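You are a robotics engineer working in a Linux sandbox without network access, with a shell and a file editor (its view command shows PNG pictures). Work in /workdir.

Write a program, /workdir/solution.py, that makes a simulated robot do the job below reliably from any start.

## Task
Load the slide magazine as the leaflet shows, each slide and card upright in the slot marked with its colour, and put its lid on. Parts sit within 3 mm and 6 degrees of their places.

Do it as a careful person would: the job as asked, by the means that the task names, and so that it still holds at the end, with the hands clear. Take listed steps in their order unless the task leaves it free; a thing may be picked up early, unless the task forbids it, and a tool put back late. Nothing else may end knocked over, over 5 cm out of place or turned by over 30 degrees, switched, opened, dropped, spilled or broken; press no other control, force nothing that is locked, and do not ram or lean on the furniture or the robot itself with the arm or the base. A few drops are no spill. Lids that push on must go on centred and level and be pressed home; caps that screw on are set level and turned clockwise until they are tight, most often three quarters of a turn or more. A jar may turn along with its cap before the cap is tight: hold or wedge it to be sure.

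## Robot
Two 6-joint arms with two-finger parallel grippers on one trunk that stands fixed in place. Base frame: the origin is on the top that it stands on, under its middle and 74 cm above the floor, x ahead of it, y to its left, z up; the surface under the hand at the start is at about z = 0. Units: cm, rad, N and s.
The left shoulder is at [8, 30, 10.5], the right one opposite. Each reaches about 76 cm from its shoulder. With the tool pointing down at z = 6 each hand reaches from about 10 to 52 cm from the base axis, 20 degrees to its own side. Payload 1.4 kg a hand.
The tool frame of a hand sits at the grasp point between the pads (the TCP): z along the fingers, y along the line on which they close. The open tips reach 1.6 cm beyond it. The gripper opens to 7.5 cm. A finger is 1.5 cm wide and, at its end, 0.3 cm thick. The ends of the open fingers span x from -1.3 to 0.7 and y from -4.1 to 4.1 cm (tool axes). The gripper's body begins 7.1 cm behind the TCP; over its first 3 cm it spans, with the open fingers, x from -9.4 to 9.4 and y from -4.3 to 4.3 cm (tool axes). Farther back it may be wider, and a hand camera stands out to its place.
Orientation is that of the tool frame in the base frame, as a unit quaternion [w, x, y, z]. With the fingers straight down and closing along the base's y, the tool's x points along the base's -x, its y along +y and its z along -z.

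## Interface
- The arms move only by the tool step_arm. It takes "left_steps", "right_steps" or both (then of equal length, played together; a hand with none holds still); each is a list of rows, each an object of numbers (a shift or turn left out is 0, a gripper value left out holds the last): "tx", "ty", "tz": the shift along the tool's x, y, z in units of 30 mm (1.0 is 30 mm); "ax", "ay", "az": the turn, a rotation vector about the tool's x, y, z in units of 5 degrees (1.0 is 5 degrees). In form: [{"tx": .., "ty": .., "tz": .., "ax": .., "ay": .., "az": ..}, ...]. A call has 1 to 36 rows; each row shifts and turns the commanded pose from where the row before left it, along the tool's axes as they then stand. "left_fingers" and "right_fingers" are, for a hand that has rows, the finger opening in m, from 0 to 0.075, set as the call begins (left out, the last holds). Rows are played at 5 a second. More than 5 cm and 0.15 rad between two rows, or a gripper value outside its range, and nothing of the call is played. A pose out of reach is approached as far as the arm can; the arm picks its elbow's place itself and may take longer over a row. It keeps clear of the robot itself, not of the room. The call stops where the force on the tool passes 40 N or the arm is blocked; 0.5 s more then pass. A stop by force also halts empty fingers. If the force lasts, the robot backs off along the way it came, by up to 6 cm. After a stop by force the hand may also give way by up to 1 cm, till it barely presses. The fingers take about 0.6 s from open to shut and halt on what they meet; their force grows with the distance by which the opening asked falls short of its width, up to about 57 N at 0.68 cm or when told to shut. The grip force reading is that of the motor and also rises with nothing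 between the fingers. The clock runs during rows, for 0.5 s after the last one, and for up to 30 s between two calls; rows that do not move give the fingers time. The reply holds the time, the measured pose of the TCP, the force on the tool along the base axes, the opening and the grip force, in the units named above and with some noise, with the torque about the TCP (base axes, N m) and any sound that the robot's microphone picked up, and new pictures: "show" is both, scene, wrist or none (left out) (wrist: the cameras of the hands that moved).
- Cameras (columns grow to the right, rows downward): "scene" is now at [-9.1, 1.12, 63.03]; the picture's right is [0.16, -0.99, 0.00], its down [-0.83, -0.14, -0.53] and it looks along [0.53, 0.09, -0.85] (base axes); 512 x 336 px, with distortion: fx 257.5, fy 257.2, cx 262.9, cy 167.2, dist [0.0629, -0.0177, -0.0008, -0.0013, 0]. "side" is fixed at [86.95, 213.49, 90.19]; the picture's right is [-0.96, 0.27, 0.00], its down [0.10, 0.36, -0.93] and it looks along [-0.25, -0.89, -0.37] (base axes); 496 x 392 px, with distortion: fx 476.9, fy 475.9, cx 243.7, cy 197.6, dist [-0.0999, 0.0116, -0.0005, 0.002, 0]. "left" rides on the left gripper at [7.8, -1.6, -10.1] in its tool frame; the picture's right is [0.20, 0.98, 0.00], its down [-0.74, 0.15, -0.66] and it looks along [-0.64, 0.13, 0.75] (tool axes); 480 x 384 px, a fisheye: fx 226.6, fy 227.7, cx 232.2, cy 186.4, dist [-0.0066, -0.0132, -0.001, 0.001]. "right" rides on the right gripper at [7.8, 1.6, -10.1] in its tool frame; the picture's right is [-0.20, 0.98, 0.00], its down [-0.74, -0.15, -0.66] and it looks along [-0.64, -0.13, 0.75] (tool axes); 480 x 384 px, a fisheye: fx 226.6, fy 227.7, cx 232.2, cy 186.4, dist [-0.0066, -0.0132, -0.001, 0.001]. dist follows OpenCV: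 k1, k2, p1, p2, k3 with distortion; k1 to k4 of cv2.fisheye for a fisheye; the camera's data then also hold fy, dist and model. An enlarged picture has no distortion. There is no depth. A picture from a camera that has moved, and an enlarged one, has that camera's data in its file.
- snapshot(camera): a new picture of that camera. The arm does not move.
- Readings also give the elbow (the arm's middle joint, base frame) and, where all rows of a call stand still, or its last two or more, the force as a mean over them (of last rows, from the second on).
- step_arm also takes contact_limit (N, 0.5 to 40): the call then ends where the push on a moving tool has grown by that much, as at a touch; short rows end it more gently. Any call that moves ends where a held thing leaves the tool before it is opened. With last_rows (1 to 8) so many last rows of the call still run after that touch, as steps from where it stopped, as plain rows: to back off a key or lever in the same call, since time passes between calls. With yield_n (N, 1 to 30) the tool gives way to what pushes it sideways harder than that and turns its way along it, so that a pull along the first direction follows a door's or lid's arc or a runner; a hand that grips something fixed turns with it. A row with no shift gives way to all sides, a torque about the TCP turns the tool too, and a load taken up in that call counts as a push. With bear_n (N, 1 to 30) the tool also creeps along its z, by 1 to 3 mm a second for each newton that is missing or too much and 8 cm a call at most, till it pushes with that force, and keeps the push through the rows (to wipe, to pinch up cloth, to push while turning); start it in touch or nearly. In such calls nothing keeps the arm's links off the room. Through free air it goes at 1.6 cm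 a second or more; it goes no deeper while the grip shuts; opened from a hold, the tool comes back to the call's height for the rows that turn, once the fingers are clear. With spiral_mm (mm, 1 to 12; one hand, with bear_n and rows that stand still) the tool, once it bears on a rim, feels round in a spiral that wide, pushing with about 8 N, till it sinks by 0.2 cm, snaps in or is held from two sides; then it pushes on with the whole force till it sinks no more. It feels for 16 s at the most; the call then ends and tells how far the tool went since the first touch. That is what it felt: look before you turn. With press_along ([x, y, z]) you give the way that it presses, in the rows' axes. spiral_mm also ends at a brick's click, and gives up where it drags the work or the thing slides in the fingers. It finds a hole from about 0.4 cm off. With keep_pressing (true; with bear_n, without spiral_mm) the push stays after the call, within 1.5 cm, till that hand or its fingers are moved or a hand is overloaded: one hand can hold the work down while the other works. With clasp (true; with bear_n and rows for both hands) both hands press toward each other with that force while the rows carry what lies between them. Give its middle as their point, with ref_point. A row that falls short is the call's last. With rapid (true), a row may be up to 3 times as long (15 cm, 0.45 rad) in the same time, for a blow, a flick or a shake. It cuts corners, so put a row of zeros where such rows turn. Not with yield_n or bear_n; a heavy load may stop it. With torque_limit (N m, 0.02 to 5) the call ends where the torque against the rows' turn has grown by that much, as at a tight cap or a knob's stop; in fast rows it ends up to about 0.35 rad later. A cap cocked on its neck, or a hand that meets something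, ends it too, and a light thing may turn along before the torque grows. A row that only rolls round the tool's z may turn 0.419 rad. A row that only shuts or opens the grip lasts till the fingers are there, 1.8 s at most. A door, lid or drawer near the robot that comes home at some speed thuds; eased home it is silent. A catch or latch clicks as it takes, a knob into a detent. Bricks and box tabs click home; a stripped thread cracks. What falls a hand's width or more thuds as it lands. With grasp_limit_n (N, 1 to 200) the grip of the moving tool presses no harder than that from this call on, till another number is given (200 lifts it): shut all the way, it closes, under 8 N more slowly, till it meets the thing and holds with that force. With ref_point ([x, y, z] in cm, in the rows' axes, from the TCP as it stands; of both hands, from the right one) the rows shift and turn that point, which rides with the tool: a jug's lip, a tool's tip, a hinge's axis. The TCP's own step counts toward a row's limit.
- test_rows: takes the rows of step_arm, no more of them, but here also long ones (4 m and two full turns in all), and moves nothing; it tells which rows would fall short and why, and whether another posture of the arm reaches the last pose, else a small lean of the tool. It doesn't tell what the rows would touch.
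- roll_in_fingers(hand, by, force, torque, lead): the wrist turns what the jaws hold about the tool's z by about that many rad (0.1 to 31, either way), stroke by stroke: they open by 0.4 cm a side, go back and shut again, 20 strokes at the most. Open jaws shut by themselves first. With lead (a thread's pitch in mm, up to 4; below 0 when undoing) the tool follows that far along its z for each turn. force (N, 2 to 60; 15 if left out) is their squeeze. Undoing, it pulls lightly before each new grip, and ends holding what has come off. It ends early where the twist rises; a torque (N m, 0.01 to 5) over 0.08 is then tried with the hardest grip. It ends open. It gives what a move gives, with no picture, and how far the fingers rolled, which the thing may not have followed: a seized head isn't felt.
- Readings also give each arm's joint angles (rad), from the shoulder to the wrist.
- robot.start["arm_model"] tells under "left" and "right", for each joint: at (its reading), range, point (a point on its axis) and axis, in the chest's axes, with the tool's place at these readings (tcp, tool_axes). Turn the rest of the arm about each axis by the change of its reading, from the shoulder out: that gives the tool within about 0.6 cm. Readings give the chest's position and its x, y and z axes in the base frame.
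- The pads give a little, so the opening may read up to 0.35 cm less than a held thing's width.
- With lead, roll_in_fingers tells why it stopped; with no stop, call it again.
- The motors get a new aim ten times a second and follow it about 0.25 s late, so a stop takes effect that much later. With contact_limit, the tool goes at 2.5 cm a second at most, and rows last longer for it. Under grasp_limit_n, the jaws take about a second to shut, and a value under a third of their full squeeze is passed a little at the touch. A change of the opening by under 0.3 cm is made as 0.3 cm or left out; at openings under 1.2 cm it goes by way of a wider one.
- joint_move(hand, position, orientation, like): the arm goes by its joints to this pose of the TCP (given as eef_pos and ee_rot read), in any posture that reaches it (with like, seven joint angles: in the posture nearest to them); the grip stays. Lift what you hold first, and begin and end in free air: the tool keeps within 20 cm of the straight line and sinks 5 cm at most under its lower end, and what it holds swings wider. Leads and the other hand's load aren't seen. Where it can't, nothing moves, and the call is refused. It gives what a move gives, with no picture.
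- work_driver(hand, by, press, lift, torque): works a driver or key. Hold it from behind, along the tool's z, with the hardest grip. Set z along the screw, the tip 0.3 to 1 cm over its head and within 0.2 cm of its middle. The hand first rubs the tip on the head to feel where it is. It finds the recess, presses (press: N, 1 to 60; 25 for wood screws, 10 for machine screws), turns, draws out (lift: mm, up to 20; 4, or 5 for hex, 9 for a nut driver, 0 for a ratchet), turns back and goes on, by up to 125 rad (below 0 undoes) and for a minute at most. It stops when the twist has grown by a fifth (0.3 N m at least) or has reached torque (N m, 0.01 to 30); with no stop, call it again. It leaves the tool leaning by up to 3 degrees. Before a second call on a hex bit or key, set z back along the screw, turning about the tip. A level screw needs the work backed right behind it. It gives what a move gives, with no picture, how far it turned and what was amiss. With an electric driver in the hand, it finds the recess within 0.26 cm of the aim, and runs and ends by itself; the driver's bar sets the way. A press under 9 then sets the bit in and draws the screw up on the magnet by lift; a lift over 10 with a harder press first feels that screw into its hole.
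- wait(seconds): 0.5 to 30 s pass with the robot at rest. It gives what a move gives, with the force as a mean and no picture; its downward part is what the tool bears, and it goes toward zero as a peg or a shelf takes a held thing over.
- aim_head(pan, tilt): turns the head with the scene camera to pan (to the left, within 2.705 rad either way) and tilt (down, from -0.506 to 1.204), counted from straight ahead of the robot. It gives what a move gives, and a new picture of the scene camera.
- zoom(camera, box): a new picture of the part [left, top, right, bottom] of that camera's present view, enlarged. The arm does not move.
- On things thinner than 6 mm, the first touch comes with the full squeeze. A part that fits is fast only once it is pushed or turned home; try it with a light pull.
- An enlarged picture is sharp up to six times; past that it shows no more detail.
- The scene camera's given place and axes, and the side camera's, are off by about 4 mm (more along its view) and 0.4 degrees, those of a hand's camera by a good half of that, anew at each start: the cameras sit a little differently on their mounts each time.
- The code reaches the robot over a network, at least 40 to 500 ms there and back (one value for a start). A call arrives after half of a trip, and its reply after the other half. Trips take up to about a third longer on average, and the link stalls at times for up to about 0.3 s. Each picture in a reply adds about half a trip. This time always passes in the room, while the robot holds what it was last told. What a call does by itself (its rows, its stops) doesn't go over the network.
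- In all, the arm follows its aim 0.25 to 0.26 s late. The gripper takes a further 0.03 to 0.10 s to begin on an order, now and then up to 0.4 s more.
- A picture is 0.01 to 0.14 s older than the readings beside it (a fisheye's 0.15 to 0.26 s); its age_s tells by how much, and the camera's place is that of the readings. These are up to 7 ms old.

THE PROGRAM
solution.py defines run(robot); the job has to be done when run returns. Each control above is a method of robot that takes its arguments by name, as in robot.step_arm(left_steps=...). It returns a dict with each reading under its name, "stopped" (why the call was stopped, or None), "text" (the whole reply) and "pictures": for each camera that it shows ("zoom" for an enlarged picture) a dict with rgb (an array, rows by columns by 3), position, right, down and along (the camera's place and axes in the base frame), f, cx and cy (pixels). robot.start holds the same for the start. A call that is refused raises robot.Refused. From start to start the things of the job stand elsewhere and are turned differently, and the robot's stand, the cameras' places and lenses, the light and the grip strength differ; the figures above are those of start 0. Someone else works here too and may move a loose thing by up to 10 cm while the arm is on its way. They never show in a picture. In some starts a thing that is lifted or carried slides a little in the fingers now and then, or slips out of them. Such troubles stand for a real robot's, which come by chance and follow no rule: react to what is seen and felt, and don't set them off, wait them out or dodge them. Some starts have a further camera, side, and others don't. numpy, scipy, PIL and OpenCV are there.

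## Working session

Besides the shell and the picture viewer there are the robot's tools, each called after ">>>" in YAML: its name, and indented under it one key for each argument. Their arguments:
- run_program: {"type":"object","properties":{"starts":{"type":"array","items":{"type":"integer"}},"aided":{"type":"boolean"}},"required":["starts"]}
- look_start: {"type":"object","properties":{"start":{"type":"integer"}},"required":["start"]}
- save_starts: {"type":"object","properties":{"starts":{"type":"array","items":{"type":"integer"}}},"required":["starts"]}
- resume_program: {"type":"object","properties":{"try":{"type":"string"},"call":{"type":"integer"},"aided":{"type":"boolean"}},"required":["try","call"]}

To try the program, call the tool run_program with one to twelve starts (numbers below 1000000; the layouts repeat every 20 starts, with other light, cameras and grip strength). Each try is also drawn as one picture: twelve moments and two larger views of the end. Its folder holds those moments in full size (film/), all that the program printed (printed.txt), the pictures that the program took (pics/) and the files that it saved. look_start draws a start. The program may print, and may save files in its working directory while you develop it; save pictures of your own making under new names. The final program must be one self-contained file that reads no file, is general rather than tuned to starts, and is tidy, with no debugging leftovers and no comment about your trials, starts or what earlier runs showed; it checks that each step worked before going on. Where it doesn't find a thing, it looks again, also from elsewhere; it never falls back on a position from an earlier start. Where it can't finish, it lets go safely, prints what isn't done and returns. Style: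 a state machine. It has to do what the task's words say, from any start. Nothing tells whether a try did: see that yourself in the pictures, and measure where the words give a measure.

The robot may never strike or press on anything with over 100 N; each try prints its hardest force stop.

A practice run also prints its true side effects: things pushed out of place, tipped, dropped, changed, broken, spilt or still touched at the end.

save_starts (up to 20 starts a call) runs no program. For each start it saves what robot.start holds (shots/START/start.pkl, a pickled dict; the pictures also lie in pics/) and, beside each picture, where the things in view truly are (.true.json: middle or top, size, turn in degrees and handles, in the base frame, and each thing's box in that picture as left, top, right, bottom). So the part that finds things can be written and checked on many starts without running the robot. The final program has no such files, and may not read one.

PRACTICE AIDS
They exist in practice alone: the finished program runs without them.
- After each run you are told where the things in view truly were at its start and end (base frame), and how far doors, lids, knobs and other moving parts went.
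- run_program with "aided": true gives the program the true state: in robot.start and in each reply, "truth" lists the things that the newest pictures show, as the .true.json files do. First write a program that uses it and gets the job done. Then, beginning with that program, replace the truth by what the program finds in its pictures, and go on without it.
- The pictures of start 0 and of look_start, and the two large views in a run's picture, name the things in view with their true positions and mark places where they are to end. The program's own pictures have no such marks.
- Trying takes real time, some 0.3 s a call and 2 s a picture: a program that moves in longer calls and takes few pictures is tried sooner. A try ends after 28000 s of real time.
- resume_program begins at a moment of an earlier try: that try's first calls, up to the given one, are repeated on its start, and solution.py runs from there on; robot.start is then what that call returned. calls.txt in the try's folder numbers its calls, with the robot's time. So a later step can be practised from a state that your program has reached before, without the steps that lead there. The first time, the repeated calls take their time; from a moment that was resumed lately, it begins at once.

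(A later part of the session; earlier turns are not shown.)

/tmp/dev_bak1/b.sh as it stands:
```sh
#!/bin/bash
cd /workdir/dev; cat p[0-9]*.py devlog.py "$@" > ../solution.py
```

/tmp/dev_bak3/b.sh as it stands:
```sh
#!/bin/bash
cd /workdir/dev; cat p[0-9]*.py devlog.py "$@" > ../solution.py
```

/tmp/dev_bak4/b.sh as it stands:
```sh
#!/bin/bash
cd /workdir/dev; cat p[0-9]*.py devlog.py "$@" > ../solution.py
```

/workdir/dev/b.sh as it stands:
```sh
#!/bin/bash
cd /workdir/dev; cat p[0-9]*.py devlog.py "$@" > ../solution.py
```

```bash
cd /workdir/dev; cat p5_belief.py p6_arm.py; cat x6.py; cat mall.sh; cat mock.py
```

```text
# ---------------------------------------------------------------- what is known

FIT_NOISE = spread_of(0.025, 0.2)


class Belief:
    """One Kalman filter for the errors of the arms, the cameras and the things' poses."""

    def __init__(self):
        self.mean, self.cov, self.rows = np.zeros(0), np.zeros((0, 0)), {}

    def __getitem__(self, key):
        return self.mean[self.rows[key]]

    def renew(self, key, spread, keep=0.0):
        """Forgets all but a share of what is known under this key."""
        if key not in self.rows:
            self.rows[key] = np.arange(len(spread)) + len(self.mean)
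            self.mean, self.cov = np.pad(self.mean, (0, len(spread))), np.pad(self.cov, (0, len(spread)))
        rows = self.rows[key]
        self.mean[rows] *= keep
        self.cov[rows] *= keep
        self.cov[:, rows] *= keep
        self.loosen(key, (1 - keep ** 2) * spread)

    def loosen(self, key, spread):
        self.cov[np.ix_(self.rows[key], self.rows[key])] += spread

    def expect(self, keys, predict):
        """A predicted pose, how it turns on each error, and its spread."""
        T, H = predict(), np.zeros((6, len(self.mean)))
        for row in np.concatenate([self.rows[key] for key in keys]):
            self.mean[row] += 1e-4
            H[:, row] = untwist(inv(T) @ predict()) / 1e-4
            self.mean[row] -= 1e-4
        return T, H, H @ self.cov @ H.T + FIT_NOISE

    def learn(self, keys, predict, match):
        soften, before = np.linalg.inv(np.eye(6) + match.information @ FIT_NOISE), self.mean
        information, pull = soften @ match.information, soften @ match.pull
        for _ in range(3):
            T, H, _ = self.expect(keys, predict)
            away = untwist(inv(match.T) @ T) + H @ (before - self.mean)
            gain = self.cov @ H.T @ np.linalg.inv(np.eye(6) + information @ H @ self.cov @ H.T)
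            self.mean = before + gain @ (pull - information @ away)
        self.cov -= gain @ information @ H @ self.cov
        self.cov = (self.cov + self.cov.T) / 2


class Thing:
    """A thing on the table or in a hand; its pose is kept in the frame of its holder."""

    def __init__(self, belief, name, shape, T, spread, holder=None):
        self.belief, self.name, self.shape = belief, name, shape
        self.put(T, spread, holder)

    def put(self, T, spread, holder=None):
        self.base, self.holder = T, holder
        self.belief.renew(self, spread)

    @property
    def local(self):
        return self.base @ twist(self.belief[self])

    @property
    def T(self):
        return self.holder.T @ self.local if self.holder else self.local

    @property
    def keys(self):
        return [self] + (self.holder.keys if self.holder else [])

    def own(self, spread):
        """A spread along the base's axes, as one along its own."""
        return carried(spread, pose(self.T[:3, :3]))

    def boxes(self):
        T = self.T
        return [box.at(T) for box in self.shape.boxes]

# ---------------------------------------------------------------- an arm

FRICTION_LAG = np.array([[-6, -16, -19, -13, -11, -9], [6, 14, 12, 11, 13, 10]]) / 1000
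STICK_SLIP = np.array([2.0, 3.0, 3.5, 2.5, 2.5, 2.5]) / 1000
STIFFNESS = np.array([80, 85, 82, 15, 10, 10.0])
SWING, SHOULDER = np.eye(6)[:2]
ROW_UNITS = np.r_[[3.0] * 3, [np.radians(5)] * 3]
ARM_ERRORS = np.diag(np.r_[[0.025, 0.025, 0.025, 0.04, 0.03, 0.03], [0.3] * 3, [0.008] * 3, [3e-4, 3e-4, 1e-3],
                           [0.001, 0.001]] ** 2)
WOBBLE = np.diag(np.array([0.0015, 0.0012, 0.0012, 0.002, 0.002, 0.002]) ** 2)


class Trouble(Exception):
    """A step didn't work."""


class Arm:
    """Moves one arm along joint paths, making up for its friction and for the errors of its readings."""

    def __init__(self, robot, hand, belief):
        self.robot, self.hand, self.belief = robot, hand, belief
        self.chain, self.wide = Chain(robot.start, hand), Picture(robot.start["pictures"][hand])
        self.keys = [(hand, "errors"), (hand, "wobble"), (hand, "fingers")]
        for key, spread in zip(self.keys, (ARM_ERRORS, WOBBLE, spread_of(0.25, 0.3))):
            belief.renew(key, spread)
        self.lag, self.way, self.held = FRICTION_LAG.copy(), np.zeros(6), None
        self.take(robot.start)
        self.aim, self.in_step, self.tuned = self.read, False, False

    @property
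    def doubt(self):
        """About how far off its camera may be, in cm and in degrees."""
        return 0.5 if self.tuned else 2.5

    def find_fingers(self):
        """Learns from a picture at rest how the camera sits on the hand."""
        self.take(self.robot.wait(seconds=1))
        self.wide = Picture(self.robot.snapshot(camera=self.hand)["pictures"][self.hand])
        self.chain.camera = inv(self.chain.forward(self.read)) @ self.wide.T
        sight = self.keys, lambda: inv(self.lens)
        T, _, spread = self.belief.expect(*sight)
        match = Fitter(self.wide, fingers_shape(self.opening), T).find(spread)
        if match.score > 0.5:
            self.belief.learn(*sight, match)

    def distrust(self):
        """Allows for the larger errors of its readings in an unusual posture."""
        self.belief.loosen(self.keys[1], 12 * WOBBLE)

    def take(self, reply):
        self.reply, self.opening = reply, reply[self.hand + "_opening"]
        q = np.array(reply[self.hand + "_joint angles"])[JOINTS]
        off = reply[self.hand + "_eef_pos"] - self.chain.forward(q)[:3, 3]
        self.read = q + np.linalg.pinv(self.chain.jacobian(q)[:3], 0.05) @ off

    def offsets(self, q):
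        """True less read joint angles: fixed errors, sag under the arm's weight, and play in the gears."""
        errors = self.belief[self.keys[0]]
        *joints, (tcp, _) = self.chain.frames(q)
        out = np.zeros(np.shape(q)) + errors[:6] + self.belief[self.keys[1]]
        for j, (p, _) in enumerate(joints):
            out[..., j + 1] += errors[12 + j] * (np.linalg.norm((tcp - p)[..., :2], axis=-1) - (30, 30, 8)[j])
        out[..., [0, 4]] += (errors[15:] - [0.0025, 0.0014]) * self.way[[0, 4]]
        return out

    @property
    def mount(self):
        """The true tool frame, in the one that the chain gives."""
        return self.chain.camera @ twist(self.belief[self.keys[0]][6:12]) @ inv(self.lens)

    @property
    def lens(self):
        """The camera in the true tool frame."""
        return twist(self.belief[self.keys[2]]) @ self.chain.camera

    @property
    def q(self):
        return self.read + self.offsets(self.read)

    @property
    def T(self):
        return self.chain.forward(self.q) @ self.mount

    @property
    def eye(self):
        return self.T @ self.lens

    def solve(self, T):
        """True joint angles for these poses of the tool, and their room to the limits."""
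        q, room = self.chain.inverse(T @ inv(self.mount))
        return q, np.where(room > -0.3, self.room(q), room)

    def room(self, q):
        return self.chain.room(q - self.offsets(q))

    def raised(self, T, least, most):
        """The pose T raised by most, or by as much as the arm can reach."""
        heights = np.arange(max(most, least + 0.1), least, -0.5)
        room = self.solve(np.array([shift(0, 0, height) @ T for height in heights]))[1]
        return shift(0, 0, heights[room > 0.07].max(initial=least)) @ T

    def line(self, *poses, step=0.5):
        """The joint path along straight lines from where the tool is through these poses."""
        out = [self.T]
        for T in poses:
            A, (cm, rad) = out[-1], apart(out[-1], T)
            out += [between(A, T, s) for s in np.linspace(0, 1, 2 + int(max(cm, 25 * rad) / step))[1:]]
        return self.solve(np.array(out))[0]

    def sync(self):
        """Sets the commanded pose, which a stop leaves unknown, to where the arm is."""
        self.aim = np.clip(self.read, self.chain.limits[:, 0] + 0.03, self.chain.limits[:, 1] - 0.03)
        T = self.chain.forward(self.aim)
        quaternion = np.roll(Rotation.from_matrix(T[:3, :3]).as_quat(), 1)
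        self.take(self.robot.joint_move(hand=self.hand, position=T[:3, 3].tolist(), orientation=quaternion.tolist()))
        self.belief.renew(self.keys[1], WOBBLE)
        self.in_step = True

    def rows(self, path, speed):
        """Commanded joint angles, row by row, along a path of true ones."""
        path = np.where(np.ptp(path, axis=0) > 1e-6, path - self.offsets(path), self.read)
        poses = self.chain.forward(path)
        steps = np.array([apart(A, B) for A, B in zip(poses, poses[1:])]) * [1, 27]
        along = np.r_[0, np.cumsum(np.maximum(steps.max(1), 25 * np.abs(np.diff(path, axis=0)).max(1)) + 1e-9)]
        count = int(np.ceil(along[-1] / speed))
        if count > 2:
            paces = np.minimum(1, (np.minimum(np.arange(count + 2), np.arange(count + 2)[::-1]) + 1) / 2.6)
        else:
            paces = np.ones(count)
        at = np.cumsum(paces) / paces.sum() * along[-1]
        wanted = np.stack([np.interp(at, along, path[:, j]) for j in range(6)], 1)
        lag, last, aims = self.aim - self.read, self.read, []
        lag = np.where(np.abs(wanted - last).max(0) < 0.001, np.clip(lag, *0.5 * self.lag), lag)
        for q in wanted:
            change = np.where(np.abs(q - last) < 0.001, 0, q - last)
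            lag = np.where(change > 0, np.maximum(lag, self.lag[1]), lag)
            lag = np.where(change < 0, np.minimum(lag, self.lag[0]), lag)
            lag = np.where(np.abs(q - self.read) > 0.012, np.clip(lag, *self.lag), lag)
            self.way, last = np.clip(self.way + change / 0.003, -1, 1), last + change
            aims.append(last + lag)
        return aims + aims[-1:] * 2

    def play(self, wanted, **options):
        """Sends the rows that take the commanded pose through these joint angles."""
        aims = [self.aim]
        for aim in np.clip(wanted, self.chain.limits[:, 0] + 0.005, self.chain.limits[:, 1] - 0.005):
            cm, rad = apart(self.chain.forward(aims[-1]), self.chain.forward(aim))
            aims += list(np.linspace(aims[-1], aim, 2 + int(max(cm / 4.2, rad / 0.13)))[1:])
        aims = aims[1:]
        for first in range(0, len(aims), 36):
            poses = self.chain.forward(np.array([self.aim, *aims[first:first + 36]]))
            rows = [dict(zip(("tx", "ty", "tz", "ax", "ay", "az"), (untwist(inv(A) @ B) / ROW_UNITS).tolist()))
                    for A, B in zip(poses, poses[1:])]
            self.take(self.robot.step_arm(**{self.hand + "_steps": rows}, **options))
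            self.aim = aims[first:first + 36][-1]
            if self.reply["stopped"]:
                self.aim, self.in_step = self.read, False
                raise Trouble(f"the {self.hand} arm was stopped: {self.reply['stopped']}")

    def follow(self, path, speed=3.0, opening=None, **options):
        """Follows a path of true joint angles at speed cm a row."""
        before = self.read
        if opening is not None:
            options[self.hand + "_fingers"] = opening / 100
        self.play(self.rows(path, speed), **options)
        if np.abs(self.aim - self.read).max() > 0.1:
            self.in_step = False
            raise Trouble(f"the {self.hand} arm is held up")
        moved = self.read - before
        self.belief.renew(self.keys[1], WOBBLE, keep=0.97 * np.exp(-np.abs(moved).max() / 0.4))
        for side, sign in enumerate((-1, 1)):
            surprise = np.clip(self.aim - self.read - self.lag[side], -0.004, 0.004)
            self.lag[side] += 0.3 * surprise * (sign * moved > 0.02) * (self.way == sign)

    def go(self, *poses, speed=1.0, **options):
        self.follow(self.line(*poses), speed, **options)

    def nudge(self, T, point, speed=0.5, **options):
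        """Moves toward the pose T with as few joints as will do, for each one that breaks loose adds an error."""
        q = self.q
        J = self.chain.jacobian(q)
        J[:3] += np.cross(J[3:].T, apply(self.T, point) - self.chain.forward(q)[:3, 3]).T
        J /= np.array([0.08, 0.08, 0.2, 0.02, 0.02, 0.025])[:, None]
        want, choices = J @ (self.solve(T)[0] - q), []
        for used in grid(*[[0, 1]] * 6)[1:]:
            change = np.linalg.lstsq(J * used, want, rcond=None)[0]
            cost = ((J @ change - want) ** 2).sum() + ((J * used * STICK_SLIP) ** 2).sum()
            choices.append((cost + 9 * (self.chain.room(self.read + change) < 0.02), change))
        self.follow(np.linspace(q, q + min(choices, key=lambda o: o[0])[1], 4), speed, **options)

    def lever(self, q, point):
        """How far a point of the tool is from the shoulder, seen from above."""
        return np.hypot(*(apply(self.chain.forward(q) @ self.mount, point) - self.chain.frames(q)[0][0])[:2])

    def dip(self, point, down):
        """Lowers a point of the tool by the shoulder alone: friction holds the other joints, so it keeps its course."""
        self.follow(np.linspace(self.q, self.q + SHOULDER * down / self.lever(self.q, point), 4), 0.3)

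    def stalled(self):
        """Whether the shoulder trails its command by more than friction makes it."""
        return self.aim[1] - self.read[1] > 0.033

    def push(self, force):
        """Bears down with the fingertips, by commanding each joint as far on as it gives under that force."""
        J, tool = self.chain.jacobian(self.read), self.chain.forward(self.read)[:3, 2]
        give = -force * (J[:3] + np.cross(J[3:].T, TIP * tool).T)[2] / 100 / STIFFNESS
        self.play([*np.linspace(self.aim, self.read + give, 4)[1:], self.read + give])
        self.belief.renew(self.keys[1], 4 * WOBBLE)

    def miss(self, T, point):
        """How far the tool is from the pose T, in cm at a point of it; height and tilt count for less."""
        away = turn_of(self.T[:3, :3] @ T[:3, :3].T)
        return np.linalg.norm(np.r_[(apply(self.T, point) - apply(T, point)) * [1, 1, 0.35], 2.5 * away])

    def settle(self, T, point, within, tries=5):
        for _ in range(tries):
            if self.miss(T, point) > within:
                self.nudge(T, point)

    def grip(self, opening, rows=3, **options):
        self.play([self.aim] * rows, **{self.hand + "_fingers": opening / 100}, **options)

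    def let_go(self, opening):
        self.held = None
        self.grip(min(opening, 7.5))

    def faces(self, T):
        """Whether the place T lies well within the view of the hand's camera."""
        x, y, z = (inv(self.eye) @ T)[:3, 3]
        return np.hypot(x / 1.4, y) < z

    def picture(self, points=None):
        """A picture of the hand's camera: enlarged to show these points, or else the whole view."""
        if points is None:
            picture = Picture(self.robot.snapshot(camera=self.hand)["pictures"][self.hand])
        else:
            box = self.wide.frame(apply(inv(self.eye), points))
            picture = Picture(self.robot.zoom(camera=self.hand, box=box)["pictures"]["zoom"])
        read = self.chain.inverse(picture.T @ inv(self.chain.camera))[0]
        if np.abs(read - self.read).max() < 0.05:
            self.read = read
        return picture

    def boxes(self):
        """What of the hand may hide things from its camera."""
        T, gap = self.T, self.opening / 2
        boxes = [Box.spanning((x, side * gap * (gap > 0.3), z), (0.75, side * (gap + thick), -7)) for side in (-1, 1)
                 for x, thick, z in ((-0.6, 0.3, 1.5), (-1.4, 0.5, 0.3), (-2.6, 0.8, -1.3), (-4.5, 1.5, -3.2))]
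        return [box.at(T) for box in boxes + [Box.spanning((-9.4, -4.3, -11), (1.4, 4.3, -6.6))]]

    def balls(self, q, opening=None):
        """Centres and radii of the balls that fill the arm: with what it holds, or else at the given opening."""
        hand = self.chain.hand_balls(self.opening if opening is None else opening)
        if self.held and opening is None:
            filling = self.held.shape.filling()
            hand = np.vstack([hand, np.c_[apply(self.held.local, filling[:, :3]), filling[:, 3]]])
        return self.chain.balls(q, np.c_[apply(self.mount, hand[:, :3]), hand[:, 3]])


class Head:
    """The scene camera."""

    keys, doubt = ["head"], 0.4

    def __init__(self, robot, belief):
        self.robot, self.belief = robot, belief
        self.wide = Picture(robot.start["pictures"]["scene"])
        belief.renew("head", spread_of([0.4, 0.4, 0.7], 0.4))

    @property
    def eye(self):
        return self.wide.T @ twist(self.belief["head"])

    def aim(self, pan, tilt):
        reply = self.robot.aim_head(pan=float(np.clip(pan, -2.6, 2.6)), tilt=float(np.clip(tilt, 0, 1.2)))
        self.wide = Picture(reply["pictures"]["scene"])
        self.belief.loosen("head", spread_of(0.02, 0.05))

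    def faces(self, T):
        """It can turn to any place below it."""
        return T[2, 3] < self.eye[2, 3]

    def picture(self, points=None):
        """The whole view as the head turned, or one enlarged to show these points; it turns to them if it has to."""
        if points is None:
            return self.wide
        if not self.wide.inside(self.wide.project(points), 8).all():
            x, y, z = points.mean(0) - self.eye[:3, 3]
            self.aim(np.arctan2(y, x), np.arctan2(-z, np.hypot(x, y)))
        box = self.wide.frame(apply(inv(self.eye), points))
        return Picture(self.robot.zoom(camera="scene", box=box)["pictures"]["zoom"])
# practice: every chosen part is let go once on its way
_dropped={};_D['save']=True
_WHICH=globals().get('_WHICH',range(15));_LIDS=globals().get('_LIDS',3)
def _tr(p):
    key={'card':'index card','lid':'magazine lid'}.get(p.name,p.name+' slide');t=_D['truth'] or []
    t=t['things'] if isinstance(t,dict) else t
    c=[x for x in t if x['name']==key];c.sort(key=lambda x:np.linalg.norm(np.array(x['centre'])-p.T[:3,3]))
    return (c[0]['centre'],c[0]['yaw'],c[0]['tilt']) if c else None
def _car(j):
    plan,arm,part=j.plan,j.plan.arm,j.plan.part;k=j.parts.index(part)
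    if _dropped.get(k,0)>=(_LIDS if k==14 else 1) or k not in _WHICH or not plan.grip.upright: return
    if k in _dropped: _log('RESULT',part.name,'held again',j.troubles)
    _dropped[k]=_dropped.get(k,0)+1;j.troubles=0;j.vain_searches=0
    R=np.random.default_rng(k+int(abs(j.magazine.T[0,3])*100)+77*_dropped[k])
    over=plan.placing(0,part.descent[0][1] if plan.base else 0)
    path=j.route(arm,arm.solve(arm.raised(over,part.clear,part.rise(over@part.local)))[0],None)
    share=R.uniform(0,.7)**1.5
    aims=arm.rows(path,3.0);m=int(share*(len(aims)-3))
    if m: arm.play(aims[:m])
    arm.play([arm.aim+np.r_[0,0,0,R.normal(size=2)*(.2 if k==14 else .07),0]]*2)
    arm.play([arm.aim]*3,**{arm.hand+'_fingers':min(7.5,plan.grip.width+1.5)/100});arm.grip(0)
    _log('DROP',part.name,round(share,2),np.round(part.T[:3,3],1))
    raise Trouble('practice drop')
def _cho(j):
    part=next((p for p in j.parts if p.status!='done'),None)
    if j.plan and j.plan.part.status=='done' and j.plan.part in j.things: _log('RESULT',j.plan.part.name,'OK',j.troubles,_tr(j.plan.part))
    if part and not any(a.held for a in j.arms) and (j.troubles>6 or j.vain_searches):
        _log('RESULT',part.name,'FAILED',_tr(part));part.status='done';j.things.remove(part);j.troubles=j.vain_searches=0
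        j.park(*j.arms)
    elif part and j.troubles>9: j.troubles=max(j.troubles,MOST_TROUBLES-1+(j.troubles>=MOST_TROUBLES))
_ly=Cell.lay
def _ly2(self,part,T):
    _ly(self,part,T);_log('FOUND',part.name,np.round(apply(part.T,[0,0,3.6*(part.name=='lid')]),1),'up',np.round(part.T[:3,2],2),'n',np.round(part.T[:3,1],2),part.holder and part.holder.name,'snap',np.round(apart(T,part.T),2),'truth',_tr(part))
Cell.lay=_ly2
_sc=Cell.scan
def _sc2(self,part,place,radius):
    r=_sc(self,part,place,radius);_log('SCAN',np.round(place[:2]),round(radius),f'sure {r[0]:.2f}',_vec(r[1]));return r
Cell.scan=_sc2
_HOOKS.update(carry=_car,choose=_cho)
#!/bin/bash
# mock over layouts; one line each
cd /workdir/dev
one(){ MOCKDIR=/tmp/mock$1 python3 mock.py $1 > /tmp/mock$1.out 2>&1; echo "$1: $(grep -c SET_DOWN /tmp/mock$1/log.txt) stops; $(grep APPROACH /tmp/mock$1/log.txt | python3 -c "
import sys,re
o=[]
for l in sys.stdin:
    w=l.split();g=[float(x) for x in re.search(r'grip=\[(.*?)\]',l)[1].split()];c=float(re.search(r'cost=(\S+)',l)[1])
    e=w[4]!='lid' and abs(g[3])>60 and abs(g[4])>60
    o.append(w[3][0]+('E' if e else '')+(f'({w[4][:3]} {c:.1f})' if c>2.5 else ''))
print(' '.join(o))") $(tail -3 /tmp/mock$1.out | tr '\n' ' ' | cut -c1-200)"; }
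export -f one
printf '%s\n' "$@" | xargs -P2 -I{} bash -c 'one {}'
import sys,os
from lib import *
import reach
from mock0 import Mock
def prepare(n,G):
    """perfect perception"""
    racks,sl,mag,lid=reach.layout(n)
    def see(self,viewer,picture,thing,least,doubt=None): return True
    G['Cell'].see=see
    G['Arm'].find_fingers=lambda s:None
    def survey(c):
        S=np.eye(6)*1e-6;B=c.belief;g=lambda k:G[k]
        for a in c.arms: c.park(a)
        P=c.overview=c.head.wide;sh=g('leaflet_shape')()
        ms=[Fitter(P,sh,inv(P.T)@T).find(spread_of([1.5,1.5,.4],[.4,.4,6]),1,1000) for T in sweep(P,P.T,sh,lambda x:np.ones(len(x)),3,0)]
        c.leaflet=g('Thing')(B,'leaflet',sh,levelled(P.T@max(ms,key=lambda m:m.score+m.colour).T),S)
        c.magazine=g('Thing')(B,'magazine',g('magazine_shape')(),mag,S);c.lid=g('Lid')(B,'lid',g('lid_shape')(),lid,S)
        R={k:g('Thing')(B,'rack',g('rack_shape')(),T,S) for k,T in racks.items()}
        s=[g('Slide')(B,k,inv(racks[reach.SEAT[m][0]])@sl[m],S,R[reach.SEAT[m][0]]) for k,m in enumerate(reach.RORDER)]
        c.things=[c.magazine,c.lid,*R.values(),*s];c.parts=s+[c.lid];return c.choose
    G['Job'].survey=survey
    G['Arm'].push=lambda *a:None
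    if os.environ.get('FALL'):
        R=np.random.default_rng(n)
        def seek_lost(j,p):
            boxes=[b for t in j.things if t is not p for b in t.boxes()];j.park(*j.arms)
            for _ in range(50):
                pl=np.r_[p.lost[:2]+R.normal(size=2)*3,2];g=G['Ground'](pl,boxes,p.shape)
                k=int(R.random()<(.7 if p.name=='lid' else .2));st,face=p.stances[k];w=face.turns[R.integers(len(face.turns))]
                if k and p.name!='lid' and R.random()<.6:
                    B=[T for T,h in j.berths(p) if h.name=='rack' and np.linalg.norm(T[:2,3]-p.lost[:2])<2]
                    if B: return B[R.integers(len(B))]
                d=R.normal(size=(2000,3))*[.3,.3,0]*(0 if k else 1);d[0]=0
                P=g.rest(pose(turn(d)@about(2,R.uniform(0,7)))@st@w);T=P[P[:,2,3].argmin()]
                if T[2,3]<(3.5 if p.name=='lid' or not k else 2.7) and not (p.name=='lid' and not k and T[2,3]>.3) and (j.leaflet.boxes()[0].distance(T[:3,3])>5): return T
        G['Cell'].seek_lost=seek_lost
if __name__=='__main__':
    n=int(sys.argv[1]);G={'__name__':'sol'};exec(compile(open('../solution.py').read(),'solution.py','exec'),G);prepare(n,G)
    D=os.environ.get('MOCKDIR','/tmp/mock');os.makedirs(D,exist_ok=True);os.chdir(D);open('log.txt','w')
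    class M(Mock):
        def step_arm(s,**k):
            for h in s.C:
                if h+'_fingers' in k: s.o[h]=k[h+'_fingers']*100 or ((G['_D']['job'].helping or G['_D']['job'].plan).grip.width-.07)*('grasp_limit_n' in k)
            return super().step_arm(**k)
    G['run'](M(n))
```

```bash
cd /workdir/dev; cat /tmp/e.txt | cut -c1-100 | head -20; pkill -f ev.py; export OMP_NUM_THREADS=1; ./b.sh; time ./mall.sh $(seq 0 18)
```

```text
201:0460 lid    far  6 ok  0.38 e=0.2 0.2 tilt 1/0 dyaw 0 18s [np.float64(0.38), np.float64(0.17)]
201:0494 lid    far  6 ok  0.27 e=0.3 0.1 tilt 90/90 dyaw 8 18s [np.float64(0.02), np.float64(0.27)]
302:0467 lid    far  1 ok  0.26 e=0.3 -0.2 tilt 1/0 dyaw -0 19s [np.float64(0.26), np.float64(0.07)]
302:0503 lid    far  8 ok  0.30 e=0.1 -0.1 tilt 1/0 dyaw -1 19s [np.float64(0.3), np.float64(0.08)]
302:0538 lid    far  4 ok  0.29 e=0.3 -0.2 tilt 1/0 dyaw -1 18s [np.float64(0.29), np.float64(0.12)]
302:0574 lid    far  0 ok  0.31 e=0.5 -0.2 tilt 1/0 dyaw -0 18s [np.float64(0.31), np.float64(0.09)]
302:0607 lid    far  4 ok  0.36 e=0.2 -0.1 tilt 90/90 dyaw 87 17s [np.float64(0.02), np.float64(0.36
415:0471 lid    far  7 ok  0.29 e=1.5 0.0 tilt 8/9 dyaw 1 18s [np.float64(0.29), np.float64(0.07)]
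415:0506 lid    far 11 ok  0.16 e=1.4 0.2 tilt 91/90 dyaw 74 19s [np.float64(0.04), np.float64(0.16)
415:0541 lid    far 17 BAD 0.07 e=15.1 -0.4 tilt 100/124 dyaw 31 16s [np.float64(0.04), np.float64(0
617:0456 lid    far  1 ok  0.37 e=1.8 -0.1 tilt 0/0 dyaw -1 17s [np.float64(0.37), np.float64(0.11)]
617:0490 lid    far  0 ok  0.35 e=1.7 -0.0 tilt 0/0 dyaw -0 18s [np.float64(0.35), np.float64(0.14)]
617:0524 lid    far  9 ok  0.31 e=1.4 0.0 tilt 90/90 dyaw -36 18s [np.float64(0.04), np.float64(0.31
713:0468 lid    far  8 ok  0.34 e=2.3 -0.1 tilt 90/90 dyaw -66 18s [np.float64(0.03), np.float64(0.3
1: 0 stops; l l l l l l l l l l l l l l l The magazine is loaded and its lid is on. 
0: 0 stops; l l l l l l l l l l l l l l l The magazine is loaded and its lid is on. 
2: 0 stops; l(bro 2.8) l l l l l l l(bla 4.0) l l l l l l l The magazine is loaded and its lid is on. 
3: 0 stops; l l l l l l l l l l l l l l l The magazine is loaded and its lid is on. 
4: 0 stops; r r r r r r r r r r r r r r r The magazine is loaded and its lid is on. 
5: 0 stops; r r r r r r r r r r r r r r r The magazine is loaded and its lid is on. 
6: 0 stops; l l l l l l(ora 3.2) l l l l l l l l l The magazine is loaded and its lid is on. 
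7: 0 stops; r r r r r r r r r r r r r r r The magazine is loaded and its lid is on. 
8: 0 stops; l l l l l l l l l l l l l l l The magazine is loaded and its lid is on. 
9: 0 stops; r r r r rE(pur 4.6) r r r r r r r r r r The magazine is loaded and its lid is on. 
10: 0 stops; l lE(gre 4.2) l(pin 3.0) l l l l l l lE(red 4.6) l l l l l The magazine is loaded and its lid is on. 
11: 0 stops; l l l l l l l l l l l l l l l The magazine is loaded and its lid is on. 
12: 0 stops; l l l l l l l l l l l l l l l The magazine is loaded and its lid is on. 
13: 0 stops; r r r r r l l l r l r r r r r The magazine is loaded and its lid is on. 
14: 0 stops; l l l l l l l l l l l l l l r(lid 4.9) The magazine is loaded and its lid is on. 
15: 0 stops; l l l l l l l l l l l l l l l The magazine is loaded and its lid is on. 
16: 0 stops; l l(gre 4.0) l(pin 3.3) l l l l l l lE(red 4.3) l l l l l The magazine is loaded and its lid is on. 
18: 0 stops; l l l l l l l l l l l l l l l The magazine is loaded and its lid is on. 
17: 5 stops; r r r r r r r rE(bla 4.2) r(tea 3.1) r r r rE(yel 5.6) r r(lid 5.1) l(lid 2.5) The magazine is loaded and its lid is on. 
real	1m43.979s
user	3m13.729s
sys	0m2.655s
```

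```bash
cd /workdir/dev; ls /tmp/dev_bak6 | head -5; grep -c . /tmp/mock17/log.txt; grep -E "SET_DOWN|APPROACH|PRINT" /tmp/mock17/log.txt | cut -c1-170; cat devlog.py
```

```text
al.py
b.sh
c1.py
c2.py
c3.py
282
[8 0s] APPROACH right brown op=2.4 grip=[ -0.2   0.    3.1   0.  170.   -0. ] cost=0.74 q=[0.52 0.26 1.76 1.04 1.72 1.05]
[33 0s] APPROACH right grey op=0.8999999999999999 grip=[ -0.2   0.    3.1   0.  170.   -0. ] cost=1.05 q=[0.9  0.36 1.57 1.19 1.74 1.44]
[56 0s] APPROACH right pink op=0.8999999999999999 grip=[ -0.06   0.     3.06   0.   175.    -0.  ] cost=1.18 q=[0.66 0.46 1.44 1.21 1.65 1.2 ]
[80 0s] APPROACH right green op=0.8999999999999999 grip=[ -0.06   0.     3.06   0.   175.    -0.  ] cost=1.10 q=[0.7  0.18 1.86 1.07 1.65 1.24]
[103 0s] APPROACH right purple op=0.8999999999999999 grip=[ -0.85   0.     3.13   0.   145.    -0.  ] cost=1.83 q=[-0.16  0.65  1.23  0.66  1.64  0.1 ]
[112 0s] SET_DOWN right purple op=0.22999999999999998 off=[-0.09 -0.07  8.25 -0.02 -0.08 -0.22]
[139 0s] APPROACH right orange op=0.8999999999999999 grip=[ -0.08   0.     3.   180.     0.     0.  ] cost=1.13 q=[ 1.45  0.23  1.82  1.09  1.57 -1.16]
[162 0s] APPROACH right card op=0.8999999999999999 grip=[  0.08  -0.     3.     0.   180.     0.  ] cost=1.17 q=[0.9  0.14 1.93 1.08 1.57 1.44]
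[185 0s] APPROACH right black op=0.8999999999999999 grip=[  0.     0.2    3.   122.05 122.05 -10.68] cost=4.17 q=[-0.34  0.27  1.74  1.12  1.74  1.5 ]
[209 0s] APPROACH right teal op=5.6 grip=[  0.08  -0.     3.     0.   180.     0.  ] cost=3.14 q=[-0.15  0.63  1.2   1.32  1.57  0.13]
[232 0s] APPROACH right red op=0.8999999999999999 grip=[   0.22   -0.      3.04   -0.   -175.     -0.  ] cost=1.31 q=[0.99 0.37 1.6  1.17 1.48 1.53]
[255 0s] APPROACH right white op=0.8999999999999999 grip=[ -0.47   0.     3.15   0.   160.    -0.  ] cost=1.72 q=[-0.15  0.58  1.27  0.95  1.61  0.12]
[264 0s] SET_DOWN right white op=0.22999999999999998 off=[-0.03 -0.03  8.21 -0.08  0.1  -0.02]
[292 0s] APPROACH right blue op=0.8999999999999999 grip=[ -0.6    0.     3.16   0.   155.    -0.  ] cost=1.64 q=[-0.3   0.65  1.23  0.83  1.56 -0.02]
[301 0s] SET_DOWN right blue op=0.22999999999999998 off=[0.01 0.03 8.21 0.05 0.02 0.06]
[329 0s] APPROACH right yellow op=0.8999999999999999 grip=[  0.     0.06   2.96 124.72 124.72  -5.45] cost=5.56 q=[-0.37  0.59  1.29  1.25  1.66  1.48]
[354 0s] APPROACH right card op=5.6 grip=[ -0.97   0.     3.09   0.   140.    -0.  ] cost=1.97 q=[-0.3   0.73  1.18  0.53  1.56 -0.01]
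[363 0s] SET_DOWN right card op=0.22999999999999998 off=[-0.15 -0.13  8.18 -0.05  0.14 -0.34]
[390 0s] APPROACH right lid op=0.8999999999999999 grip=[  0.     1.35   7.28  90.73  90.73 -52.38] cost=5.13 q=[0.02 0.93 1.01 0.16 1.65 0.04] off=[  7.93 -27.06   0.    
[399 0s] SET_DOWN right lid op=1.13 off=[-0.14 -0.14  8.19  0.03 -0.01 -0.28]
[410 0s] APPROACH left lid op=4.0 grip=[  0.     1.35   7.28  90.73  90.73 -52.38] cost=2.51 q=[0.98 0.87 1.11 0.15 1.91 0.21]
[440 0s] PRINT The magazine is loaded and its lid is on.


# ---- dev logging
import time, pickle as _pickle, os as _os, traceback as _tb, io as _io
np.set_printoptions(suppress=True,linewidth=170)
_D=dict(n=0,clock=0,truth=None,fits=[],k=0)
def _log(*a):
    with open('log.txt','a') as f: print(f"[{_D['n']} {_D['clock']:.0f}s]",*a,file=f)
def _vec(T): return np.round(np.r_[T[:3,3],np.degrees(turn_of(T[:3,:3]))],2)
def _mr(v): return np.round(np.array(v)*1000).astype(int)
class _Rec:
    def __init__(s,robot): s._r=robot;s.start=robot.start;s.Refused=robot.Refused
    def __getattr__(s,name):
        f=getattr(s._r,name)
        def call(**kw):
            try: r=f(**kw)
            except s.Refused as e: _log('REFUSED',name,e);raise
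            _D['n']+=1;_D['clock']=r.get('clock',_D['clock'])
            if r.get('truth'): _D['truth']=r['truth']
            if r.get('stopped'): _log('STOPPED',name,r['stopped'])
            t=[l for l in (r.get('text') or '').split('\n') if 'sound' in l or 'heard' in l]
            if t: _log('SOUND',t)
            _D['last']=r
            return r
        return call
class _P(_pickle.Pickler):
    def persistent_id(s,o):
        if isinstance(o,_Rec): return 'robot'
        if isinstance(o,type) and globals().get(o.__name__) is o and o.__module__==Job.__module__: return o.__name__
class _U(_pickle.Unpickler):
    def persistent_load(s,k): return _D['robot'] if k=='robot' else globals()[k]
def _dump(o,f):
    def red(x): return (_new,(type(x),),x.__dict__)
    with open(f,'wb') as h: _P(h).dump(o)
_print=print
def print(*a,**k):
    if 'file' not in k: _log('PRINT',*a)
    _print(*a,**k)
_see=Cell.see;_find=Fitter.find
def _s(self,viewer,picture,thing,*a,**kw):
    _D['ctx']=(self,viewer,thing)
    try: return _see(self,viewer,picture,thing,*a,**kw)
    finally: _D['ctx']=None
Cell.see=_s
def _f(F,S,*a,**kw):
    t=time.process_time();m=_find(F,S,*a,**kw)
    if not _D.get('ctx'): return m
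    self,viewer,thing=_D['ctx'];_D['k']+=1;w='W' if getattr(F,'used',0) else ' ';F.used=1;d=untwist(inv(F.T)@m.T)
    _log(f"  #{_D['k']} {w} {thing.name:8s} s={m.score:.2f} c={m.colour:.2f} n={F.pieces(m.T)[0][:,12].sum():.0f} d={_vec(inv(F.T)@m.T)} sd={np.round(np.sqrt(np.diag(S))[:3],2)} x2={d@np.linalg.solve(S,d):.0f}")
    _os.makedirs('fits',exist_ok=True);kids=self.outline(thing)[1][1:]
    np.savez(f"fits/{_D['k']:04d}",n=_D['n'],name=thing.name,T=F.T,S=S,fit=m.T,score=m.score,eye=viewer.eye,held=thing.holder is viewer,
        kids=[o.name for o in kids],kidT=[o.local for o in kids],hide=np.array([np.r_[b.T.ravel(),b.half] for b in F.hiding]))
    return m
Fitter.find=_f
_nudge=Arm.nudge
def _n(self,T,point,*a,**kw):
    e=lambda:np.round(np.r_[apply(self.T,point)-apply(T,point),np.degrees(turn_of(self.T[:3,:3]@T[:3,:3].T))],2)
    b,q,l=e(),self.read,self.aim-self.read;r=_nudge(self,T,point,*a,**kw)
    _log('    nudge',b,'->',e(),_mr(self.read-q),'lag',_mr(l),_mr(self.aim-self.read),self.reply.get(self.hand+'_ft_force'));return r
Arm.nudge=_n
_pic=Arm.picture
def _p(self,*a):
    T=self.T;r=_pic(self,*a);d=self.T[:3,3]-T[:3,3]
    if np.abs(d).max()>.12: _log('    creep',np.round(d,2))
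    return r
Arm.picture=_p
_dip=Arm.dip
def _d(self,point,down):
    j=_D['job'];p=j.plan;e=lambda:np.round(np.r_[p.offset(),_vec(inv(p.placing()@p.part.local)@p.part.T)[3:]],2) if p.seat is not None else np.round(self.T[:3,3],2)
    b,q,l=e(),self.read,self.aim-self.read;r=_dip(self,point,down)
    _log(f'    dip {down:.2f}',b,'->',e(),_mr(self.read-q),'lag',_mr(l),_mr(self.aim-self.read),_mr(self.lag[:,1]),self.reply.get(self.hand+'_ft_force'));return r
Arm.dip=_d
def _state(name):
    f=getattr(Job,name)
    def g(self,*a,**kw):
        p=self.plan;info=''
        if p:
            info=f'{p.arm.hand} {p.part.name} op={p.arm.opening}'
            if name=='approach': info+=f' grip={_vec(p.grip.T)} cost={p.cost:.2f} q={np.round(p.arm.solve(p.taking())[0],2)}'
            if name=='offer': info+=f' taker={_vec(p.then.grip.T)} w={p.then.grip.width} up={p.then.grip.upright} at={_vec(p.seat)} cost={p.cost:.2f} q={np.round(p.arm.solve(p.placing())[0],2)} {np.round(p.then.arm.solve(p.seat@p.then.grip.T)[0],2)}'
            elif p.seat is not None and (p.part.holder is p.arm or p.part.holder is p.base): info+=f' off={_vec(inv((p.base.T if p.base else np.eye(4))@p.seat)@p.part.T)}'
        if name=='choose' and p and p.part.status=='done': info+=' DONE'
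        _log(name.upper(),info)
        if name=='choose' and _D.get('save',True):
            for o in [self.head.wide,self.overview]+[a.wide for a in self.arms]: o.blurs={}
            for a_ in self.arms: a_.reply={k:v for k,v in a_.reply.items() if k!='pictures'}
            _os.makedirs('cp',exist_ok=True);_dump(self,f"cp/{_D['n']}.pkl")
        if name in _HOOKS: 
            r=_HOOKS[name](self)
            if r is not None: return r or None
        return f(self,*a,**kw)
    setattr(Job,name,g)
_HOOKS={};_RESUME=None
for _s in STATES if 'STATES' in globals() else 'survey identify choose tune approach grasp carry align insert release recover retrieve inspect search press finish tap tilt set_down offer take_over'.split():
    if hasattr(Job,_s): _state(_s)
def run(robot):
    r=_D['robot']=_Rec(robot);t=time.process_time()
    try:
        if _RESUME:
            job=_U(open(_RESUME,'rb')).load();_D['n']=int(_RESUME.split('/')[-1][:-4]);Job.start=lambda self:self.choose
        else: job=Job(r)
        _D['job']=job;job.run()
    except Exception: _log(_tb.format_exc());print(_tb.format_exc()[-600:])
    _log('TRUTH',_D['truth'])
    _log('END cpu',time.process_time()-t)
_sbc=sort_by_colour
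def sort_by_colour(m):
    r=_sbc(m);_log('    colours',r[0].tolist(),round(r[1],2),[len(x) for x in m]);return r
_route=Cell.route
def _r(self,arm,goal,opening):
    t=time.process_time();p=_route(self,arm,goal,opening);t=time.process_time()-t
    _log(f'    route {t:.1f}s len {np.linalg.norm(np.diff(p,axis=0),axis=1).sum():.2f}/{np.linalg.norm(p[0]-p[-1]):.2f} floor {self.clearance(arm,p,floor=CRUISE,opening=opening)[[0,-1]].round(1)} {self.clearance(arm,p,floor=CRUISE,opening=opening).min():.1f} things {self.clearance(arm,p,self.things,opening=opening).min():.1f}')
    return p
Cell.route=_r
```

```bash
cd /workdir/dev; export OMP_NUM_THREADS=1; ./b.sh x6.py; cp ../solution.py /tmp/sol_x6.py
cat > fall.sh <<'EOF'
#!/bin/bash
# FALL mock over layouts
cd /workdir/dev; export OMP_NUM_THREADS=1
one(){ FALL=1 MOCKDIR=/tmp/mock$1 python3 mock.py $1 > /tmp/mock$1.out 2>&1; L=/tmp/mock$1/log.txt; echo "$1: ok $(grep -c 'RESULT.* OK' $L) failed $(grep 'RESULT.*FAILED' $L | awk '{print $4}' | tr '\n' ' ') offers $(grep -c OFFER $L) tb $(grep -c Traceback $L) $(tail -1 $L)"; }
export -f one
printf '%s\n' "$@" | xargs -P2 -I{} bash -c 'one {}'
EOF
chmod +x fall.sh; time timeout 560 ./fall.sh 1 4 13 17
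```

```text
4: ok 15 failed  offers 12 tb 0 [896 0s] END cpu 79.101641275
1: ok 13 failed grey pink  offers 10 tb 0 [970 0s] END cpu 84.54619662600001
13: ok 14 failed brown  offers 10 tb 0 [934 0s] END cpu 90.645795721
17: ok 8 failed pink purple orange card teal white yellow  offers 13 tb 0 [1380 0s] END cpu 138.445875196
real	3m46.775s
user	6m34.024s
sys	0m1.099s
```

```bash
cd /workdir/dev; for n in 1 13; do echo == $n; grep -E "PRINT|FOUND|RESULT|OFFER|DROP" /tmp/mock$n/log.txt | cut -c1-150 | head -60; done
```

```text
== 1
[21 0s] DROP brown 0.11 [50.9 23.2 10.7]
[21 0s] PRINT Trouble: practice drop
[28 0s] FOUND brown [53.7 28.9  2.1] up [0.24 0.96 0.12] n [ 0.12 -0.15  0.98] None snap [0. 0.] truth ([49.7, 25.6, 3.3], -130.0, 0)
[53 0s] RESULT brown OK 1 ([49.7, 25.6, 3.3], -130.0, 0)
[63 0s] DROP grey 0.05 [62.  30.9 10.6]
[63 0s] PRINT Trouble: practice drop
[70 0s] FOUND grey [62.8 29.   2.9] up [-0.29 -0.88 -0.38] n [ 0.5  -0.48  0.72] None snap [0. 0.] truth ([62.5, 30.6, 4.5], -130.0, 0)
[78 0s] OFFER left grey op=0.22999999999999998 taker=[  1.17   0.     2.99 163.14   0.   -76.07] w=0.3 up=True at=[ 29.15   5.13  26.11  82.62 -18.45 
[100 0s] PRINT Trouble: the right arm finds no free way
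[108 0s] PRINT Trouble: the right arm finds no free way
[116 0s] PRINT Trouble: the right arm finds no free way
[124 0s] PRINT Trouble: the right arm finds no free way
[132 0s] PRINT Trouble: the right arm finds no free way
[140 0s] PRINT Trouble: the right arm finds no free way
[148 0s] PRINT Trouble: the right arm finds no free way
[156 0s] PRINT Trouble: the right arm finds no free way
[164 0s] PRINT Trouble: the right arm finds no free way
[180 0s] RESULT grey FAILED ([62.5, 30.6, 4.5], -130.0, 0)
[192 0s] DROP pink 0.56 [47.3 21.6 15.4]
[192 0s] PRINT Trouble: practice drop
[199 0s] FOUND pink [46.1 27.3  1.1] up [-0.95  0.03 -0.31] n [-0.31  0.11  0.95] None snap [0. 0.] truth ([57.4, 24.5, 4.5], -130.0, 0)
[207 0s] OFFER left pink op=4.93 taker=[  1.17   0.     2.99 163.14   0.   -76.07] w=0.3 up=True at=[ 31.66   3.03  12.97  50.08 -65.55 -50.08] cost=4
[226 0s] PRINT Trouble: the right arm finds no free way
[234 0s] PRINT Trouble: the right arm finds no free way
[242 0s] PRINT Trouble: the right arm finds no free way
[250 0s] PRINT Trouble: the right arm finds no free way
[258 0s] PRINT Trouble: the right arm finds no free way
[266 0s] PRINT Trouble: the right arm finds no free way
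[274 0s] PRINT Trouble: the right arm finds no free way
[282 0s] PRINT Trouble: the right arm finds no free way
[290 0s] PRINT Trouble: the right arm finds no free way
[305 0s] RESULT pink FAILED ([57.4, 24.5, 4.5], -130.0, 0)
[317 0s] DROP green 0.1 [52.1 33.7 11.3]
[317 0s] PRINT Trouble: practice drop
[324 0s] FOUND green [45.7 33.9  0.1] up [ 0.31 -0.95  0.  ] n [-0.  0.  1.] None snap [0.05 0.  ] truth ([54.9, 31.8, 3.3], -130.0, 0)
[347 0s] RESULT green OK 1 ([54.9, 31.8, 3.3], -130.0, 0)
[357 0s] DROP purple 0.02 [13.  -6.5 10.8]
[357 0s] PRINT Trouble: practice drop
[364 0s] FOUND purple [16.5 -3.5  3. ] up [-0.04 -0.9   0.43] n [-0.41  0.41  0.81] None snap [0. 0.] truth ([14.3, -7.3, 4.5], -139.0, 0)
[388 0s] RESULT purple OK 1 ([14.3, -7.3, 4.5], -139.0, 0)
[399 0s] DROP orange 0.16 [63.7 41.7 11.8]
[399 0s] PRINT Trouble: practice drop
[406 0s] FOUND orange [64.5 41.1  1.9] up [ 0.07 -0.98 -0.19] n [ 0.21 -0.17  0.96] None snap [0. 0.] truth ([65.2, 44.0, 3.3], -130.0, 0)
[414 0s] OFFER left orange op=0.22999999999999998 taker=[ -1.17   0.     2.99   0.   130.    -0.  ] w=0.3 up=True at=[ 40.18   5.53  18.59  82.22   9.
[451 0s] RESULT orange OK 2 ([65.2, 44.0, 3.3], -130.0, 0)
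[463 0s] DROP card 0.11 [61.6 36.8 11.7]
[463 0s] PRINT Trouble: practice drop
[470 0s] FOUND card [55.  38.9  0.2] up [-0.86 -0.51  0.  ] n [0. 0. 1.] None snap [0.05 0.  ] truth ([60.0, 37.9, 3.8], -130.0, 0)
[478 0s] OFFER left card op=5.83 taker=[  2.67   0.     2.99 163.14   0.   -76.07] w=0.3 up=True at=[ 30.2    2.49  20.32  68.27 -71.8  -50.01] cost=5
[508 0s] RESULT card OK 2 ([60.0, 37.9, 3.8], -130.0, 0)
[520 0s] DROP black 0.13 [26.8  9.7 11. ]
[520 0s] PRINT Trouble: practice drop
[527 0s] FOUND black [26.9  8.7  2.7] up [ 0.5   0.87 -0.01] n [-0.2   0.12  0.97] None snap [0. 0.] truth ([24.9, 10.9, 3.3], -139.0, 0)
[550 0s] RESULT black OK 1 ([24.9, 10.9, 3.3], -139.0, 0)
[561 0s] DROP teal 0.17 [28.3  5.6 13.4]
[561 0s] PRINT Trouble: practice drop
[568 0s] FOUND teal [25.2  2.6  3.3] up [-0.37  0.93  0.  ] n [-0. -0.  1.] None snap [0. 0.] truth ([26.3, 3.3, 4.5], -139.0, 0)
[576 0s] OFFER left teal op=4.93 taker=[ -1.17   0.     2.99   0.   130.    -0.  ] w=0.3 up=True at=[ 41.34  -2.37  14.81  33.52 -29.86 -15.25] cost=4
[608 0s] RESULT teal OK 2 ([26.3, 3.3, 4.5], -139.0, 0)
[620 0s] DROP red 0.57 [54.3 23.4 13.9]
== 13
[21 0s] DROP brown 0.01 [23.5  9.2 10.7]
[21 0s] PRINT Trouble: practice drop
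[28 0s] FOUND brown [29.  -0.   0.2] up [0.73 0.68 0.  ] n [-0. -0.  1.] None snap [0.05 0.  ] truth ([23.6, 9.5, 3.3], -111.0, 0)
[39 0s] OFFER right brown op=4.93 taker=[  0.47   0.     3.15 177.27   0.   -31.26] w=0.3 up=True at=[ 30.74  -3.87  12.88  19.09  85.64 154.53] cost=
[61 0s] PRINT Trouble: the left arm finds no free way
[69 0s] PRINT Trouble: the left arm finds no free way
[77 0s] PRINT Trouble: the left arm finds no free way
[85 0s] PRINT Trouble: the left arm finds no free way
[93 0s] PRINT Trouble: the left arm finds no free way
[101 0s] PRINT Trouble: the left arm finds no free way
[109 0s] PRINT Trouble: the left arm finds no free way
[117 0s] PRINT Trouble: the left arm finds no free way
[125 0s] PRINT Trouble: the left arm finds no free way
[139 0s] RESULT brown FAILED ([23.6, 9.5, 3.3], -111.0, 0)
[151 0s] DROP grey 0.13 [31.2 18.2 16.7]
[151 0s] PRINT Trouble: practice drop
[158 0s] FOUND grey [38.7 18.7  1.5] up [ 0.91  0.34 -0.23] n [ 0.32 -0.25  0.91] None snap [0. 0.] truth ([34.1, 18.3, 4.5], -111.0, 0)
[167 0s] OFFER left grey op=4.93 taker=[ -0.2   0.    3.1   0.  170.   -0. ] w=0.3 up=True at=[35.21 -3.43 15.9  61.48 -9.44 -9.49] cost=1.38 q=[ 0.56
[201 0s] RESULT grey OK 2 ([34.1, 18.3, 4.5], -111.0, 0)
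[211 0s] DROP pink 0.02 [34.5 14.7 12.6]
[211 0s] PRINT Trouble: practice drop
[218 0s] FOUND pink [33.  15.5  4.5] up [-0. -0. -1.] n [ 0.93 -0.36  0.  ] rack snap [0. 0.] truth ([31.2, 10.9, 4.5], -111.0, 0)
[225 0s] OFFER left pink op=0.22999999999999998 taker=[  0.47   0.     3.15 177.27   0.   -31.26] w=0.3 up=True at=[  26.43   -1.78   19.57   25.63 -1
[259 0s] RESULT pink OK 2 ([31.2, 10.9, 4.5], -111.0, 0)
[270 0s] DROP green 0.13 [26.1 15.8 12.5]
[270 0s] PRINT Trouble: practice drop
[277 0s] FOUND green [29.2 13.3  2.7] up [0.87 0.43 0.25] n [-0.22 -0.13  0.97] None snap [0. 0.] truth ([26.5, 17.0, 3.3], -111.0, 0)
[303 0s] RESULT green OK 1 ([26.5, 17.0, 3.3], -111.0, 0)
[315 0s] DROP purple 0.38 [ 29.8 -23.5  14.3]
[315 0s] PRINT Trouble: practice drop
[322 0s] FOUND purple [ 29.9 -24.1   2.8] up [0.42 0.88 0.21] n [-0.56  0.07  0.83] None snap [0. 0.] truth ([32.3, -36.3, 4.5], -89.0, 0)
[345 0s] RESULT purple OK 1 ([32.3, -36.3, 4.5], -89.0, 0)
[356 0s] DROP orange 0.08 [31.2 29.9 10.9]
[356 0s] PRINT Trouble: practice drop
[363 0s] FOUND orange [32.7 34.4  2.1] up [-0.83  0.02 -0.55] n [-0.53  0.26  0.81] None snap [0. 0.] truth ([32.3, 31.9, 3.3], -111.0, 0)
[371 0s] OFFER left orange op=4.93 taker=[ -0.47   0.     3.15   0.   160.    -0.  ] w=0.3 up=True at=[ 29.68  11.86  13.02  28.52 -15.59  -8.77] cost
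[403 0s] RESULT orange OK 2 ([32.3, 31.9, 3.3], -111.0, 0)
[415 0s] DROP card 0.3 [31.4 15.9 14.9]
[415 0s] PRINT Trouble: practice drop
[422 0s] FOUND card [27.1 11.4  2.7] up [0.87 0.48 0.11] n [-0.16  0.06  0.99] None snap [0. 0.] truth ([29.4, 24.5, 3.8], -111.0, 0)
[444 0s] RESULT card OK 1 ([29.4, 24.5, 3.8], -111.0, 0)
[454 0s] DROP black 0.02 [ 26.3 -18.9  12.4]
[454 0s] PRINT Trouble: practice drop
[461 0s] FOUND black [ 21.  -16.7   0.7] up [-0.82  0.53 -0.2 ] n [-0.19  0.08  0.98] None snap [0. 0.] truth ([25.2, -16.4, 3.3], -89.0, 0)
[469 0s] OFFER right black op=4.93 taker=[  2.47   0.     3.09 169.14   0.   -61.56] w=0.3 up=True at=[ 40.68  -7.27  14.5    5.38  59.42 125.78] cost
[501 0s] RESULT black OK 2 ([25.2, -16.4, 3.3], -89.0, 0)
[512 0s] DROP teal 0.01 [ 34.3 -18.2  11. ]
[512 0s] PRINT Trouble: practice drop
[519 0s] FOUND teal [ 42.5 -22.6   0.2] up [0.31 0.95 0.  ] n [-0. -0.  1.] None snap [0.05 0.  ] truth ([31.9, -20.3, 4.5], -89.0, 0)
[527 0s] OFFER right teal op=4.93 taker=[  0.47   0.     3.15 177.27   0.   -31.26] w=0.3 up=True at=[ 31.85  -9.77  13.93  -9.22  88.45 117.65] cost=
[559 0s] RESULT teal OK 2 ([31.9, -20.3, 4.5], -89.0, 0)
[570 0s] DROP red 0.08 [35.4 23.9 11.1]
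[570 0s] PRINT Trouble: practice drop
[577 0s] FOUND red [42.  30.   1.8] up [0.7  0.71 0.02] n [ 0.44 -0.46  0.77] None snap [0. 0.] truth ([37.0, 25.8, 4.5], -111.0, 0)
[615 0s] RESULT red OK 1 ([37.0, 25.8, 4.5], -111.0, 0)
[627 0s] DROP white 0.12 [ 31.7 -24.4  11.6]
[627 0s] PRINT Trouble: practice drop
[634 0s] FOUND white [ 34.7 -23.3   2.5] up [-0.37  0.93  0.  ] n [-0.93 -0.37  0.  ] None snap [0.1 0. ] truth ([32.1, -28.3, 4.5], -89.0, 0)
[670 0s] RESULT white OK 1 ([32.1, -28.3, 4.5], -89.0, 0)
[680 0s] DROP blue 0.01 [ 27.5 -33.9  10.9]
```

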